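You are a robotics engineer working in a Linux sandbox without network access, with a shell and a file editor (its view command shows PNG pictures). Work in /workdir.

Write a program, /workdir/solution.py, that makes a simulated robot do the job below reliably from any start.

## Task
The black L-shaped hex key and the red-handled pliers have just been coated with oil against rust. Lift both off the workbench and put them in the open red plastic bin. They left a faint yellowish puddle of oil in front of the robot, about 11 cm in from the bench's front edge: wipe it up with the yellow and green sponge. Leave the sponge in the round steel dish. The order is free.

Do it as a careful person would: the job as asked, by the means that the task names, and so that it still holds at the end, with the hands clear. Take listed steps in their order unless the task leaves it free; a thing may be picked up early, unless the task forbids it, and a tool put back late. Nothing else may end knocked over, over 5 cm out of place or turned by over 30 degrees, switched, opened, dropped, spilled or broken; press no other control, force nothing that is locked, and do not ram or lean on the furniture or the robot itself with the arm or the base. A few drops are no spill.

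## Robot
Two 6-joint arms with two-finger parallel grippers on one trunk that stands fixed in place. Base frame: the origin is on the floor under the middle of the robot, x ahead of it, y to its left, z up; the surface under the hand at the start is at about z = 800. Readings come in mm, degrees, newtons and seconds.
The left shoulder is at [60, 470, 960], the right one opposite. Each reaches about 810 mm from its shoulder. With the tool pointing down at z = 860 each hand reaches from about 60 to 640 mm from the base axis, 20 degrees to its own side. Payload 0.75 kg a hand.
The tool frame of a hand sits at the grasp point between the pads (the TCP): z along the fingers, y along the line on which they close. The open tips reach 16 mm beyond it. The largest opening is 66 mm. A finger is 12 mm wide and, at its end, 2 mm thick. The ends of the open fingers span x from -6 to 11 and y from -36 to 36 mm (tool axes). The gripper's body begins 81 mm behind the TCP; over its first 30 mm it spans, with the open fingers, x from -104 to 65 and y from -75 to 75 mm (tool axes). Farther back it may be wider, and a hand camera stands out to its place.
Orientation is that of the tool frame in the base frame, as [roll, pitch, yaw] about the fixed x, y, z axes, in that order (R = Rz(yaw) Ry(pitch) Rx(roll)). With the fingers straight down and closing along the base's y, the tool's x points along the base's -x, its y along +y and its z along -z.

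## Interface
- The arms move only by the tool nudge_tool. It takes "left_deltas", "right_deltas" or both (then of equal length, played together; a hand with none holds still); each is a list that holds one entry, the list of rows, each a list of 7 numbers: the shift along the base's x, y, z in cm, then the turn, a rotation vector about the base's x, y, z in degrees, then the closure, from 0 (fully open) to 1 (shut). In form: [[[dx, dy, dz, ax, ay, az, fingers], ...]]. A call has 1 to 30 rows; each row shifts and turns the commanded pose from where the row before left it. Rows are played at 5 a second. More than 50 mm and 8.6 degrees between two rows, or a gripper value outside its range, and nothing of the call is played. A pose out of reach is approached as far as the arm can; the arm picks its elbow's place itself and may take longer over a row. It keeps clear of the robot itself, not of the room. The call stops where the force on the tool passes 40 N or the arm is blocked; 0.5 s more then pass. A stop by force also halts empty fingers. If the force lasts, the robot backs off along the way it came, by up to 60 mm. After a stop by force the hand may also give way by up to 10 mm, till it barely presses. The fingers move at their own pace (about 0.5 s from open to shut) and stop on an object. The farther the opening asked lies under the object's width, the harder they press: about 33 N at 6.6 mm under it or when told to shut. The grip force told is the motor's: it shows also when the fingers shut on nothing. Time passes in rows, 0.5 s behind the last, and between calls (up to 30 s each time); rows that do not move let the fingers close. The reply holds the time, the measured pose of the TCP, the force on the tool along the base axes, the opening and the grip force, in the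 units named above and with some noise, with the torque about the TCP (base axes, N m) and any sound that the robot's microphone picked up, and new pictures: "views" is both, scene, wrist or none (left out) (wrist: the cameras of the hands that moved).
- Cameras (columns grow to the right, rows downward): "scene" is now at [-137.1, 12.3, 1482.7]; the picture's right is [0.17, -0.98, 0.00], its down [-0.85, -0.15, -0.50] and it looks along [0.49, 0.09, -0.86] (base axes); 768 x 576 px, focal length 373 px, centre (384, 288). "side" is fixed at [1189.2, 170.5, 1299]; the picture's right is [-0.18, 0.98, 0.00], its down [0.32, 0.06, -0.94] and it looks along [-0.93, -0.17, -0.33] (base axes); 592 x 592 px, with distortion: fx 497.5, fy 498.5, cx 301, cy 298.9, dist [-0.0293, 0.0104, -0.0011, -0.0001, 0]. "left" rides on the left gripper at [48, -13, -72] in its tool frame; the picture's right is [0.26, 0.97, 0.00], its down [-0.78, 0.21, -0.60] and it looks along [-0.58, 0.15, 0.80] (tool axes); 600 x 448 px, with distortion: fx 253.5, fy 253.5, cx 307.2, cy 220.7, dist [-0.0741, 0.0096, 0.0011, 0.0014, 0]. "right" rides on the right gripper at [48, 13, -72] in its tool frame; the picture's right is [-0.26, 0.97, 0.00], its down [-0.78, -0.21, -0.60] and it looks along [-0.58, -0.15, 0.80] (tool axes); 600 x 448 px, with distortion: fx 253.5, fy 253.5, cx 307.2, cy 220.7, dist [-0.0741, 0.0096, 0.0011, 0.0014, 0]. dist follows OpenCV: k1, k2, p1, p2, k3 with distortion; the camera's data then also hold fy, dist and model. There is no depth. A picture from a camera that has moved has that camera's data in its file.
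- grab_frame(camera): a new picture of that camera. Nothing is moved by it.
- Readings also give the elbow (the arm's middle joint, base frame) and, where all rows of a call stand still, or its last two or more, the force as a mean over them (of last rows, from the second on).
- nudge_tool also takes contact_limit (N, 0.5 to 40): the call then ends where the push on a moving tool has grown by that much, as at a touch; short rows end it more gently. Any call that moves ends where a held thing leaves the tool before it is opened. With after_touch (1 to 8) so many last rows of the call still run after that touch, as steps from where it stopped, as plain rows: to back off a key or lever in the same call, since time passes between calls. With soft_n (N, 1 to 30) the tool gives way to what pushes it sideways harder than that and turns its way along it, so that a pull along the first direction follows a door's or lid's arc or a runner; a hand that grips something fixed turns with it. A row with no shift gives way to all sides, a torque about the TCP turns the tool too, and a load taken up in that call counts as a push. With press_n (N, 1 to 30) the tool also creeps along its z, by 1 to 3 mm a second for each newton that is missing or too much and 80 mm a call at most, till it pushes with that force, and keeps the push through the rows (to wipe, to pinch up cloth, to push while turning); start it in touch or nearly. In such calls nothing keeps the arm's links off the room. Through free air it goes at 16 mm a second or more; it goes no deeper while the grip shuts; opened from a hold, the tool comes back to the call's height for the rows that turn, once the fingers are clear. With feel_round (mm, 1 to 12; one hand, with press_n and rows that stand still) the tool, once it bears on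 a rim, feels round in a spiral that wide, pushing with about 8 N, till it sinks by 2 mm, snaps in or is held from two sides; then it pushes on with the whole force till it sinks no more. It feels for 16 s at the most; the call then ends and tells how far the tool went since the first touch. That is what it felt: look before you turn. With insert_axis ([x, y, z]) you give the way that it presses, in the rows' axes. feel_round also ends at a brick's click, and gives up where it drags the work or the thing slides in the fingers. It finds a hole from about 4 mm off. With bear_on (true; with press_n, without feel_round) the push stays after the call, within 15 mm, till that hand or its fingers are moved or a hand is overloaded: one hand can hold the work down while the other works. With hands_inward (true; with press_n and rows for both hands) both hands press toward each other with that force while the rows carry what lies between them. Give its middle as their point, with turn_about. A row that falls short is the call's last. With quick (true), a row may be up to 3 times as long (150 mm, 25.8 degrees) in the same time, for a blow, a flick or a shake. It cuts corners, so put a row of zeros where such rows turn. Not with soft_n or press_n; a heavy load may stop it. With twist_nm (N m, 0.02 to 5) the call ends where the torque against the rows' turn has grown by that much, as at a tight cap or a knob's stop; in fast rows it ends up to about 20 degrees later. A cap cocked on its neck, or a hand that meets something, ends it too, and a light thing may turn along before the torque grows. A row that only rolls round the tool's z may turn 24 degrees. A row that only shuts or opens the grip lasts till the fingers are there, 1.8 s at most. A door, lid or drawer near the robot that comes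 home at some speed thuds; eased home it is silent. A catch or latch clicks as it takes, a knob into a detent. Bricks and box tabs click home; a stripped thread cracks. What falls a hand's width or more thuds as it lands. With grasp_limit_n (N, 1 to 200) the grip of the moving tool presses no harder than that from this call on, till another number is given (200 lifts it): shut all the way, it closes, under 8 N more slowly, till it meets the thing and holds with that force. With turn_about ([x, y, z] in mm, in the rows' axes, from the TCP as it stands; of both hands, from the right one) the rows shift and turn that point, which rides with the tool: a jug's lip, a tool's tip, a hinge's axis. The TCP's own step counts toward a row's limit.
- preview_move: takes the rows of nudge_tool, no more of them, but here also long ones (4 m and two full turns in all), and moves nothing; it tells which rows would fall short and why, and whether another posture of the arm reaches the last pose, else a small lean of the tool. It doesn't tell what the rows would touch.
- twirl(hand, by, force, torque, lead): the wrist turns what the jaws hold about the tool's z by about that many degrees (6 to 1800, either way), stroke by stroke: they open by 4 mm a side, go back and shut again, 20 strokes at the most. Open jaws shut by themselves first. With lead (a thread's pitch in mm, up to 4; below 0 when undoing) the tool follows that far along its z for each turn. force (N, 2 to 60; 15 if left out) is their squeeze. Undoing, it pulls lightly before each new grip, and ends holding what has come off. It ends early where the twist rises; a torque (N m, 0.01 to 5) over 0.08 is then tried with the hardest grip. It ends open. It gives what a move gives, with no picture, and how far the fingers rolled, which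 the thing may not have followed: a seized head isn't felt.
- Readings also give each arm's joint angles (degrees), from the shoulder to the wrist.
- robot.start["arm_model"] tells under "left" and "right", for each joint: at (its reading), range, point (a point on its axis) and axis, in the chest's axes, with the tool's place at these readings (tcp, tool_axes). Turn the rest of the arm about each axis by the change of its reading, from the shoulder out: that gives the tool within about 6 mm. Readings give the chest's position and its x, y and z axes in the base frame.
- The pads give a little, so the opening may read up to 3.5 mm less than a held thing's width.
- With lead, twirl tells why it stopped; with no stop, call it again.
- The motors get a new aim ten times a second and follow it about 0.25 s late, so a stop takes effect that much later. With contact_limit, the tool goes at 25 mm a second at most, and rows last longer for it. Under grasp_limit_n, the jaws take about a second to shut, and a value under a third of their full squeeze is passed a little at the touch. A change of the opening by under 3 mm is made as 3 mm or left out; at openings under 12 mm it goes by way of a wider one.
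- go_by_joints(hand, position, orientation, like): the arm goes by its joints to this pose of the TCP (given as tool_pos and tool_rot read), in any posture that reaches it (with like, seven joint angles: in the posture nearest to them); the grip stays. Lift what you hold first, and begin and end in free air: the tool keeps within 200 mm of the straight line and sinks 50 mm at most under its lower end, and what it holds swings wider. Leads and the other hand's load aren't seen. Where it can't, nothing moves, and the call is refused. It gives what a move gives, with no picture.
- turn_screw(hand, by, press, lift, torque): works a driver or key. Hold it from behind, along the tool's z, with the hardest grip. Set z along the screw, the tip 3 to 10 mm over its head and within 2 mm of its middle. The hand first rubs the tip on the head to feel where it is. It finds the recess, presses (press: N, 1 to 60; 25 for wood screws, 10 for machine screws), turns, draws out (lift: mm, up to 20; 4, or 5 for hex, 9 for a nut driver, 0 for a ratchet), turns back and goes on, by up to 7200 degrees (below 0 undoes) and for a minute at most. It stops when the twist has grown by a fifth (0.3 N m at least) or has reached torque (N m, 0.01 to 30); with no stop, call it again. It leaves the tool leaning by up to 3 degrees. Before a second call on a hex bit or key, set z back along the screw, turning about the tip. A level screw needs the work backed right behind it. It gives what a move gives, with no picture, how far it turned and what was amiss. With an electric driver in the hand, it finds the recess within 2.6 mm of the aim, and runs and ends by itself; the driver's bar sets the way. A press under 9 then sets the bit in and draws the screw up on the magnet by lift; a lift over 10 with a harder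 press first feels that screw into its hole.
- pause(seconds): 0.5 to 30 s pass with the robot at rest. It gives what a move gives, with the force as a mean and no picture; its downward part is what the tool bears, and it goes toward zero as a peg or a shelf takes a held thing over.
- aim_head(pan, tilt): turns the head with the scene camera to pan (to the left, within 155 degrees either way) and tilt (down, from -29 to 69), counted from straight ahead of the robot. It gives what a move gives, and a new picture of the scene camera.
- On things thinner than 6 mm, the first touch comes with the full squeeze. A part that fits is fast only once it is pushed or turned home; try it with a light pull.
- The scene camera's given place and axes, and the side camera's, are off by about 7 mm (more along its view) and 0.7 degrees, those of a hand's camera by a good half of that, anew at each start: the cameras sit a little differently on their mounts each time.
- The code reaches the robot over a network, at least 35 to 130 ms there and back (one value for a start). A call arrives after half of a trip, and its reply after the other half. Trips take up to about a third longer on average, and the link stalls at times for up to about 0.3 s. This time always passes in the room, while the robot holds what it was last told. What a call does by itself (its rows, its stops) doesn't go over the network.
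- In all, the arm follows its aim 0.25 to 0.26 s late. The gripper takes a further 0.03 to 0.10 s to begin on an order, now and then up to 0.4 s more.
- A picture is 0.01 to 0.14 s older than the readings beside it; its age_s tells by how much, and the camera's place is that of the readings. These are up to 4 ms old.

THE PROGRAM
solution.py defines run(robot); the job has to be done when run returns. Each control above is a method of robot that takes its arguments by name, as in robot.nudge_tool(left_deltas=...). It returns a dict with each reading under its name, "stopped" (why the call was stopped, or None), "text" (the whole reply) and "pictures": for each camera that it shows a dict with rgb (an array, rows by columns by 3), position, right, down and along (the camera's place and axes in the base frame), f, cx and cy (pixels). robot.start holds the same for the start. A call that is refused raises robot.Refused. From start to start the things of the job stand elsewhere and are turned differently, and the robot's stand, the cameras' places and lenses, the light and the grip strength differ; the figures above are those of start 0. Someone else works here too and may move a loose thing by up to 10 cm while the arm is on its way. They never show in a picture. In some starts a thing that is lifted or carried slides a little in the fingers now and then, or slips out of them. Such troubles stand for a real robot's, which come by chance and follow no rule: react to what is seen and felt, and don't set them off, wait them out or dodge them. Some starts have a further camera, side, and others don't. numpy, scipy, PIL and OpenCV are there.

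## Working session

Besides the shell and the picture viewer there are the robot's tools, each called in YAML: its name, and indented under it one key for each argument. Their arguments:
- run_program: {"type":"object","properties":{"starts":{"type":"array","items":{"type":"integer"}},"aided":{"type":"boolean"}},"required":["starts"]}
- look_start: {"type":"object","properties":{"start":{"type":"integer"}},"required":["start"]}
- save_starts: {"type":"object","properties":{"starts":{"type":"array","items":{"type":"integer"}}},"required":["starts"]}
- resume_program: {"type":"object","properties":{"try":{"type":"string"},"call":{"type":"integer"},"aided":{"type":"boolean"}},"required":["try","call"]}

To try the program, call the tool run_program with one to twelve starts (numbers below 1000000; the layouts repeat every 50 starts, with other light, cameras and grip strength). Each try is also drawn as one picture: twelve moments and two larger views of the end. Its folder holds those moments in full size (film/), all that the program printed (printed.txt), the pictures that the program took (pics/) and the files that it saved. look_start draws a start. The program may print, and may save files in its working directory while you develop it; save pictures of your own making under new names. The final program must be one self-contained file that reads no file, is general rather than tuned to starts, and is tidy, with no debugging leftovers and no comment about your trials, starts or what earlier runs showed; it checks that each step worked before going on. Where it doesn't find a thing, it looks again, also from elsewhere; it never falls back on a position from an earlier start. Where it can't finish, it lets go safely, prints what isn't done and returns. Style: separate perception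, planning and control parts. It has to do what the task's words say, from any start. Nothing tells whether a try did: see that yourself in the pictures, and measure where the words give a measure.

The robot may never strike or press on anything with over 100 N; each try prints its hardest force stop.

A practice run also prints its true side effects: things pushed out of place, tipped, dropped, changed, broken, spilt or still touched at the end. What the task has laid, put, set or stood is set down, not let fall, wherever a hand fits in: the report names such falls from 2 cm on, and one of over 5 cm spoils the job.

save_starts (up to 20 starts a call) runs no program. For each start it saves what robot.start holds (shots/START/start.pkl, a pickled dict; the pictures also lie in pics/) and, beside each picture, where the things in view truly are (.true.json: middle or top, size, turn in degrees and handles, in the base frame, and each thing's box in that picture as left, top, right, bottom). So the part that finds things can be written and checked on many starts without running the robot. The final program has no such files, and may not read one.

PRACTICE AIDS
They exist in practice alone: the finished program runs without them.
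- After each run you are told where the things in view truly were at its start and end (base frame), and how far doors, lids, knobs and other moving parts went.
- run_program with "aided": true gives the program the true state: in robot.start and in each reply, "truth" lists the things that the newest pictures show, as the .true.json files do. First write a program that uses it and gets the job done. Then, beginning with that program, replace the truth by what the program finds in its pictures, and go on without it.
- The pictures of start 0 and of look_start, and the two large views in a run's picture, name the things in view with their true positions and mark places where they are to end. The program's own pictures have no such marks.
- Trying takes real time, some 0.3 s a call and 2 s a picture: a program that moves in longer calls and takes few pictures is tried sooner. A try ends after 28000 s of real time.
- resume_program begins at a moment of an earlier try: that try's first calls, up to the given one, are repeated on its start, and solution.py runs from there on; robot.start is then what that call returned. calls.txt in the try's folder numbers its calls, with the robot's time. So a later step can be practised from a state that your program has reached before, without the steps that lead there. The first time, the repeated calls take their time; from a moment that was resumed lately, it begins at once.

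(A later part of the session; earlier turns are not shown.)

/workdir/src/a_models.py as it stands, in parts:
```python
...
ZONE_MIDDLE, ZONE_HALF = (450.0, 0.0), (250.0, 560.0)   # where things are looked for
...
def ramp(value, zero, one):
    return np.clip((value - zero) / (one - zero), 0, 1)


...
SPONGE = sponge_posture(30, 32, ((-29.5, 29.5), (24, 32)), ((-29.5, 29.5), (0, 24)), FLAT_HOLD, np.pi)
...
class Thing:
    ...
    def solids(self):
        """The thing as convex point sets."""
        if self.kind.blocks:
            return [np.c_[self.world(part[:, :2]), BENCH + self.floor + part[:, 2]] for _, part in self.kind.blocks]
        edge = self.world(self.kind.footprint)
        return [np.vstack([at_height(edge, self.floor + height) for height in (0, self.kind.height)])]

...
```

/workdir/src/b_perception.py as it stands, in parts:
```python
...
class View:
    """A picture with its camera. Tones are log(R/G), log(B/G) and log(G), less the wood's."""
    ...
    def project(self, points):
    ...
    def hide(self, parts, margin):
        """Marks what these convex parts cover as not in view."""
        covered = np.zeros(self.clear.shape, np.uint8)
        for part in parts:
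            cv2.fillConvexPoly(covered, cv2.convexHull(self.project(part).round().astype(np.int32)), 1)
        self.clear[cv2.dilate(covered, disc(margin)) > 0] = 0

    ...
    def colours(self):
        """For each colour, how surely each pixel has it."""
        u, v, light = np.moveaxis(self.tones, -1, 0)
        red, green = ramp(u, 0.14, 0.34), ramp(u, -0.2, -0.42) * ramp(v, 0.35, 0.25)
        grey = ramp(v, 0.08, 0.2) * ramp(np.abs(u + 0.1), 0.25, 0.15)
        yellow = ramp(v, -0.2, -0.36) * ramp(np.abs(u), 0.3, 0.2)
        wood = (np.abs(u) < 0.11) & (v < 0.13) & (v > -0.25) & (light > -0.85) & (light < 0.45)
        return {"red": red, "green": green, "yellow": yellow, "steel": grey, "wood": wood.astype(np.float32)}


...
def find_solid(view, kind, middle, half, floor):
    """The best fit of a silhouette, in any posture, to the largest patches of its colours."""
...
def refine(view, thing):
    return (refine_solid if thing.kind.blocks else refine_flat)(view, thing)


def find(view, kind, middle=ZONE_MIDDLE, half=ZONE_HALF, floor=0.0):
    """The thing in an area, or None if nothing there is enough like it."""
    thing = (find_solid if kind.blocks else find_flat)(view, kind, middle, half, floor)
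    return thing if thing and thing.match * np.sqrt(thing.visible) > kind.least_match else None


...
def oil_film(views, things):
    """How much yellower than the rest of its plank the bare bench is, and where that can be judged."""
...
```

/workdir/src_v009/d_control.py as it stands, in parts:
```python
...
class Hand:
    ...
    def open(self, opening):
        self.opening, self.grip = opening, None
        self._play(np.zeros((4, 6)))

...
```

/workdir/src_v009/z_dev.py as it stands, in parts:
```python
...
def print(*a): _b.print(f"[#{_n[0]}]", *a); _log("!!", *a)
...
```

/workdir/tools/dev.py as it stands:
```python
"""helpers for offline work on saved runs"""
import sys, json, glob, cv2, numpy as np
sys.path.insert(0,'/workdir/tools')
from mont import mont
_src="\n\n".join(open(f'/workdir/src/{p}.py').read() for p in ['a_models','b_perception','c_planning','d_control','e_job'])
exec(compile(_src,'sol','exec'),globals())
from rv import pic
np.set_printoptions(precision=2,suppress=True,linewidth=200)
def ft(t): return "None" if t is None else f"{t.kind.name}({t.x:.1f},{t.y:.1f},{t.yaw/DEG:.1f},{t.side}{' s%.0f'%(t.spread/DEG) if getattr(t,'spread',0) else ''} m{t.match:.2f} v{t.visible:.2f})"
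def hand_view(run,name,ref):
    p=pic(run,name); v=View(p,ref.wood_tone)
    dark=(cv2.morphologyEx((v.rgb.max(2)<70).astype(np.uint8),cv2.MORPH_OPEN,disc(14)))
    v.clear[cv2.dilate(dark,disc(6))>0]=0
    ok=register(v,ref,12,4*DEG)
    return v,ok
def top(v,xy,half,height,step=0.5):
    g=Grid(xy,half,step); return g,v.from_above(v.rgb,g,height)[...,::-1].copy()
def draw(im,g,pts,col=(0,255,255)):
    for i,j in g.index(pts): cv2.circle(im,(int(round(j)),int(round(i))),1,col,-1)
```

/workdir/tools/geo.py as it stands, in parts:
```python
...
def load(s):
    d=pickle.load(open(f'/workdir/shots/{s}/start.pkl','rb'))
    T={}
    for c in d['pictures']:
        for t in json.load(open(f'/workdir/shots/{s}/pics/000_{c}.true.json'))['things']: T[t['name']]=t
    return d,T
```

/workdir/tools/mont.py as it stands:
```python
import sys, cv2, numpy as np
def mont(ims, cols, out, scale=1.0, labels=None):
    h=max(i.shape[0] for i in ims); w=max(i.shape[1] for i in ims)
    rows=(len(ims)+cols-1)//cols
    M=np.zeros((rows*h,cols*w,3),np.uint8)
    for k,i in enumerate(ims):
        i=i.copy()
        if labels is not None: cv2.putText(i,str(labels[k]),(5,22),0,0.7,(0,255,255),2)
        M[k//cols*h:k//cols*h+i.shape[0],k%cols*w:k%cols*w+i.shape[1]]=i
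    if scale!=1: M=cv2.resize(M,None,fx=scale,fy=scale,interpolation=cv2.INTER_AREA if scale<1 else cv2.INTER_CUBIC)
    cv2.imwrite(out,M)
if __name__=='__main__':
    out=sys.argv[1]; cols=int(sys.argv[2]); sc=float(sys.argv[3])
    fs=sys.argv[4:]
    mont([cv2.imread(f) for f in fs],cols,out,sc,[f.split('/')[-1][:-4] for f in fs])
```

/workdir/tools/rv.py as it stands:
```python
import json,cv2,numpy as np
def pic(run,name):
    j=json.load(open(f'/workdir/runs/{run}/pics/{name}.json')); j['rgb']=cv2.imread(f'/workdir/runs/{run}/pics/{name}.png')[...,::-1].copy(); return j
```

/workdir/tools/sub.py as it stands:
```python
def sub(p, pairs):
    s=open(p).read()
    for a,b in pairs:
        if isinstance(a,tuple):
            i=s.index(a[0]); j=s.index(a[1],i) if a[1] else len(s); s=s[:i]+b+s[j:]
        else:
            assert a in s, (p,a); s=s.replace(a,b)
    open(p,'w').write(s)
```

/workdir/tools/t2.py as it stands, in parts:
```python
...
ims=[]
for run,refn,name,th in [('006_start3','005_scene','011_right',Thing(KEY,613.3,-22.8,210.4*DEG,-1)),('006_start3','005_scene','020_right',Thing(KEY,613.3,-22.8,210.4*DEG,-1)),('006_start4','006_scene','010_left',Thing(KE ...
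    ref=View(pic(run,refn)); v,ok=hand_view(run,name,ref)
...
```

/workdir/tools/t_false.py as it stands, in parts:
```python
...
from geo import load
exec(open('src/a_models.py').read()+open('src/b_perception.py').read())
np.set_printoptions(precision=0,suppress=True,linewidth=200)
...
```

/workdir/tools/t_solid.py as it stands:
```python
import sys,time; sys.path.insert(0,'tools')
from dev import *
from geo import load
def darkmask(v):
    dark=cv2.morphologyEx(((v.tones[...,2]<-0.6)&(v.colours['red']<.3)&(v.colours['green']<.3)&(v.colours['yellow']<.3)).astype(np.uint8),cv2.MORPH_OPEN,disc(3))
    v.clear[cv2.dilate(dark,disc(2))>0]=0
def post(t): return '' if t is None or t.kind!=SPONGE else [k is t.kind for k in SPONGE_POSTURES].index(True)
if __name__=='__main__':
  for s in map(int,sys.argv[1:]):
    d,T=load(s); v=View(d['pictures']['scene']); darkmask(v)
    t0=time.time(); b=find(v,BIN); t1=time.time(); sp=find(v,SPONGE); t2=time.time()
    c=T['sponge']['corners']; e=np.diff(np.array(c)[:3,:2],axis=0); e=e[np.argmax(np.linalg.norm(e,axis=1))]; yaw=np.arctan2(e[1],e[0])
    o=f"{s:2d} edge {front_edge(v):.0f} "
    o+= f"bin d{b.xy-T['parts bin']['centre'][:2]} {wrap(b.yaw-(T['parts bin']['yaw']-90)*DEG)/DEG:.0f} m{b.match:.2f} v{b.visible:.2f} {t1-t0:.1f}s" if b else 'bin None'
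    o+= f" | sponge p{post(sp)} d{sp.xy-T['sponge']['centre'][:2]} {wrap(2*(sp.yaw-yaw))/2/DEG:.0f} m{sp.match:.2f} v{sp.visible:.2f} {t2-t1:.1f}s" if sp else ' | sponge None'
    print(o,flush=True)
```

View /workdir/view/a.png

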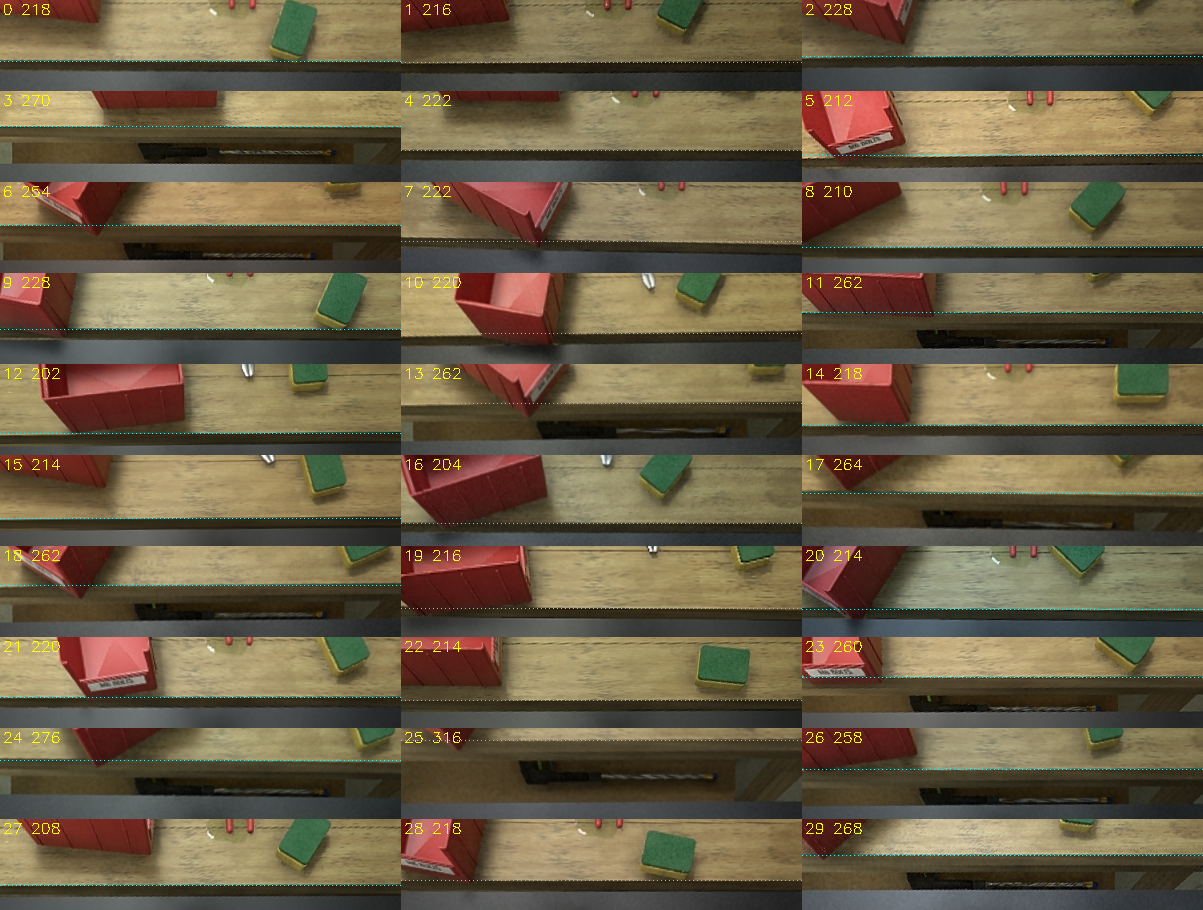

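```bash
cd /workdir; cat > /tmp/t.py <<'E'
import sys; sys.path.insert(0,'tools')
from dev import *
ref=View(pic('009_start2','006_scene')); rows=[]
for n,h in (('264_scene',30),('261_right',110),('006_scene',30),('222_right',110)):
    v=View(pic('009_start2',n)) if 'scene' in n else hand_view('009_start2',n,ref)[0]
    t=find_solid(v,SPONGE,(370,-200),150,0); print(ft(t))
    c=v.project(np.r_[t.xy,825]).round().astype(int); c=np.maximum(c,h); w=np.s_[c[1]-h:c[1]+h,c[0]-h:c[0]+h]
    z=300/(2*h); R=lambda im: cv2.resize(im,(300,300),interpolation=cv2.INTER_NEAREST)
    im=R(v.rgb[w][...,::-1].copy())
    for p in t.solids(): cv2.polylines(im,[cv2.convexHull(((v.project(p)-(c-h)+.5)*z).astype(np.int32))],True,(255,255,255),1)
    col=R((np.dstack([0*v.clear,v.colours['green'],v.colours['yellow']])[w]*255).astype(np.uint8))
    tt=[cv2.cvtColor(R(np.clip(128+v.tones[w][...,k]*200,0,255).astype(np.uint8)),cv2.COLOR_GRAY2BGR) for k in (0,1)]
    rows.append(np.hstack([im,col]+tt))
    for name,p in zip(('green','yellow'),t.solids()):
        q=v.project(p.mean(0)).round().astype(int); print(name,v.tones[q[1],q[0]])
    if n=='264_scene': print(v.tones[c[1],c[0]-14:c[0]+14:2].T)
cv2.imwrite('view/a.png',np.vstack(rows))
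E
python3 /tmp/t.py
```

```text
sponge(377.4,-145.1,33.4,1 m0.10 v1.00)
green [-0.37  0.08 -0.6 ]
yellow [-0.48 -0.09 -0.46]
[[-0.25 -0.36 -0.37 -0.39 -0.39 -0.38 -0.38 -0.46 -0.49 -0.25 -0.07 -0.04 -0.03 -0.02]
 [ 0.02  0.07  0.08  0.06  0.07  0.07  0.08  0.04 -0.1  -0.31 -0.16 -0.25 -0.3  -0.29]
 [-0.74 -0.72 -0.67 -0.65 -0.62 -0.61 -0.6  -0.58 -0.5  -0.24  0.39  0.45  0.42  0.41]]
sponge(375.2,-142.4,38.0,1 m0.47 v1.00)
green [-0.74 -0.09 -0.72]
yellow [-0.02 -0.31  0.22]
sponge(377.8,-258.0,37.8,1 m0.64 v1.00)
green [-0.63 -0.02 -0.31]
yellow [-0.65 -0.02 -0.31]
sponge(375.7,-256.9,36.6,1 m0.92 v0.79)
green [-0.68 -0.07 -0.42]
yellow [-0.71 -0.09 -0.56]
```

View /workdir/view/a.png

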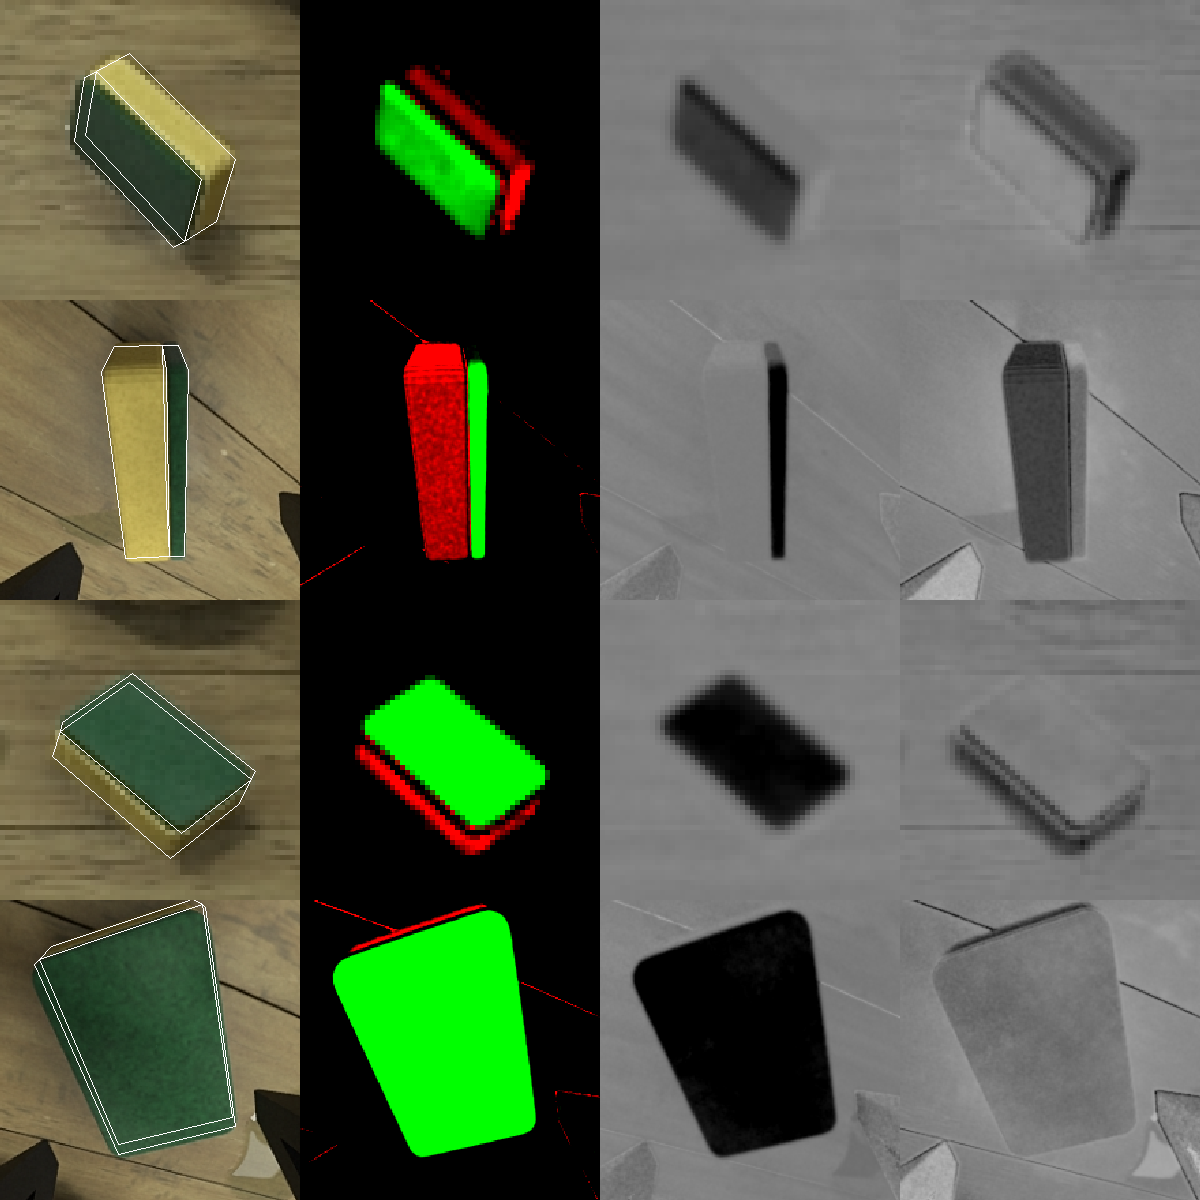

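```bash
cd /workdir; cat > /tmp/e.py <<'E'
import sys; sys.path.insert(0,'tools')
from sub import sub
sub('src/b_perception.py',[
('ramp(u, -0.2, -0.42) * ramp(v, 0.35, 0.25)','ramp(u, -0.18, -0.34) * ramp(v, 0.35, 0.25)'),
('yellow = ramp(v, -0.2, -0.36) * ramp(np.abs(u), 0.3, 0.2)','yellow = ramp(0.2 * np.clip(light, 0, 0.5) - v, 0.12, 0.24) * (1 - green) * (1 - red)'),
])
E
python3 /tmp/e.py; cat > /tmp/t.py <<'E'
import sys; sys.path.insert(0,'tools')
from dev import *
from t_solid import post
ref=View(pic('009_start2','006_scene'))
for n in ('260_scene','264_scene','286_scene'):
    v=View(pic('009_start2',n)); t=find(v,SPONGE); print(n,post(t),ft(t))
for n in ('218_right','222_right','225_right','261_right','289_right'):
    v,ok=hand_view('009_start2',n,ref); t=find(v,SPONGE,(370,-200),150); print(n,ok,post(t),ft(t))
for run,r,names,xy in (('009_start3','005_scene',('156_scene','160_scene','152_right'),(550,-305)),('009_start1','006_scene',('224_scene','221_right'),(492,-205))):
    ref=View(pic(run,r))
    for n in names:
        v=View(pic(run,n)) if 'scene' in n else hand_view(run,n,ref)[0]
        t=find(v,SPONGE,floor=0); print(run,n,post(t),ft(t),ft(t and refine(v,replace(t,floor=14))))
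# false positives: hide the real sponge
from geo import load
for s in range(30):
    d,T=load(s); v=View(d['pictures']['scene']); t=find(v,SPONGE); v.hide(t.solids(),6); f=find_solid(v,SPONGE,ZONE_MIDDLE,ZONE_HALF,0)
    print(f"{s}: p{post(t)} {t.match:.2f}/{f.match*f.visible**.5 if f else -9:.2f}",end='; ')
E
python3 /tmp/t.py
```

```text
260_scene 2 sponge(376.1,-144.4,394.4,1 m0.63 v1.00)
264_scene 2 sponge(378.3,-144.1,395.4,1 m0.77 v1.00)
286_scene 2 sponge(378.1,-144.4,35.5,1 m0.76 v1.00)
218_right True 0 sponge(376.0,-257.0,216.6,1 m0.91 v1.00)
222_right True 0 sponge(375.7,-256.9,36.5,1 m0.92 v0.79)
225_right True 0 sponge(375.5,-256.7,36.3,1 m0.90 v0.57)
261_right True 2 sponge(375.9,-142.1,37.6,1 m0.90 v1.00)
289_right True 2 sponge(375.4,-142.2,38.1,1 m0.91 v1.00)
009_start3 156_scene 0 sponge(579.6,-306.4,-72.1,1 m0.66 v1.00) sponge(565.7,-300.7,-71.9,1 m0.68 v1.00)
009_start3 160_scene 0 sponge(579.3,-306.6,-72.1,1 m0.65 v1.00) sponge(565.6,-300.4,-72.0,1 m0.66 v1.00)
009_start3 152_right 0 sponge(564.8,-298.0,98.3,1 m0.67 v0.90) sponge(564.2,-300.2,102.1,1 m0.77 v0.90)
009_start1 224_scene 0 sponge(517.9,-215.0,58.0,1 m0.65 v1.00) sponge(505.2,-210.0,58.2,1 m0.67 v1.00)
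009_start1 221_right 0 sponge(510.2,-200.4,234.0,1 m0.77 v0.91) sponge(506.0,-206.4,234.1,1 m0.85 v0.83)
0: p0 0.85/-9.00; 1: p0 0.81/-9.00; 2: p0 0.85/-9.00; 3: p0 0.79/-0.00; 4: p0 0.76/-9.00; 5: p0 0.83/-9.00; 6: p0 0.80/-0.48; 7: p0 0.86/-9.00; 8: p0 0.81/-9.00; 9: p0 0.81/-9.00; 10: p0 0.87/-9.00; 11: p0 0.86/-0.88; 12: p0 0.83/-9.00; 13: p0 0.82/-0.07; 14: p0 0.79/-9.00; 15: p0 0.88/-9.00; 16: p0 0.85/-9.00; 17: p0 0.83/-0.25; 18: p0 0.86/-0.62; 19: p0 0.81/-9.00; 20: p0 0.88/-9.00; 21: p0 0.83/-9.00; 22: p0 0.81/-9.00; 23: p0 0.79/-0.44; 24: p0 0.85/-0.48; 25: p0 0.85/0.27; 26: p0 0.86/-0.97; 27: p0 0.84/-9.00; 28: p0 0.83/-9.00; 29: p0 0.87/-0.00; 
```

```bash
cd /workdir; cat > /tmp/t.py <<'E'
import sys,re; sys.path.insert(0,'tools')
from dev import *
ims=[]
for run,r,names in (('009_start2','006_scene',('218_right','102_right','213_scene')),('009_start1','006_scene',('144_right','080_left','140_scene')),('009_start3','005_scene',('077_right','009_right','072_scene'))):
    ref=View(pic(run,r))
    for n in names:
        v=View(pic(run,n)) if 'scene' in n else hand_view(run,n,ref)[0]
        film,bare=oil_film([v],[])
        im=cv2.cvtColor(np.clip(film/0.08*255,0,255).astype(np.uint8),cv2.COLOR_GRAY2BGR); im[~bare]=(90,0,0); ims.append(im[::-1,::-1])
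cv2.imwrite('view/a.png',np.vstack([np.hstack(ims[i:i+3]) for i in (0,3,6)]))
# stalls while sinking
for f in sorted(glob.glob('runs/009*/log.txt')):
    L=open(f).read().splitlines(); out=[]
    for a,b in zip(L,L[1:]):
        m=re.match(r' +#(\d+) t\d+ \w+ \d+ rows \[(.*?)\] +-> .* F \[(.*?)\]',a); g=re.match(r' +goal \[(.*?)\] .* err \[(.*?)\]',b)
        if m and g:
            dz=float(m[2].split()[2]); Fz=float(m[3].split(',')[2]); e=float(g[2].split()[2]); z=float(g[1].split()[2])+e
            if -17<dz<0 and Fz>8: out.append(f"#{m[1]} z{z:.0f} {-dz-e:.0f}/{-dz:.0f} F{Fz:.0f}")
    print(f,'; '.join(out))
E
python3 /tmp/t.py
```

```text
runs/009_start1/log.txt #51 z810 14/15 F10; #52 z808 3/10 F26; #81 z804 7/13 F9; #82 z803 0/6 F18; #109 z837 9/15 F23; #181 z819 7/12 F11; #182 z819 0/5 F17
runs/009_start2/log.txt #23 z803 11/14 F11; #24 z804 -0/3 F11; #25 z803 0/3 F14; #26 z803 -0/3 F15; #27 z803 0/3 F21; #56 z826 14/15 F8; #95 z801 8/11 F13; #114 z801 13/15 F8; #115 z800 0/12 F25; #145 z800 7/9 F13; #174 z834 13/15 F9; #175 z832 2/13 F22; #200 z813 10/11 F9; #217 z816 10/15 F12; #218 z813 3/6 F16
runs/009_start3/log.txt #19 z803 0/5 F13; #48 z851 11/15 F13; #49 z852 -1/15 F20; #94 z813 13/15 F8; #95 z812 2/3 F11; #120 z821 6/13 F13
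runs/009_start4/log.txt #23 z806 7/11 F9; #24 z806 0/4 F12; #54 z817 10/15 F10; #55 z814 3/14 F21; #80 z802 3/9 F16; #98 z802 10/15 F10; #99 z802 0/15 F26; #124 z804 2/8 F14; #152 z844 1/15 F22; #194 z812 1/3 F10; #222 z821 7/14 F16
```

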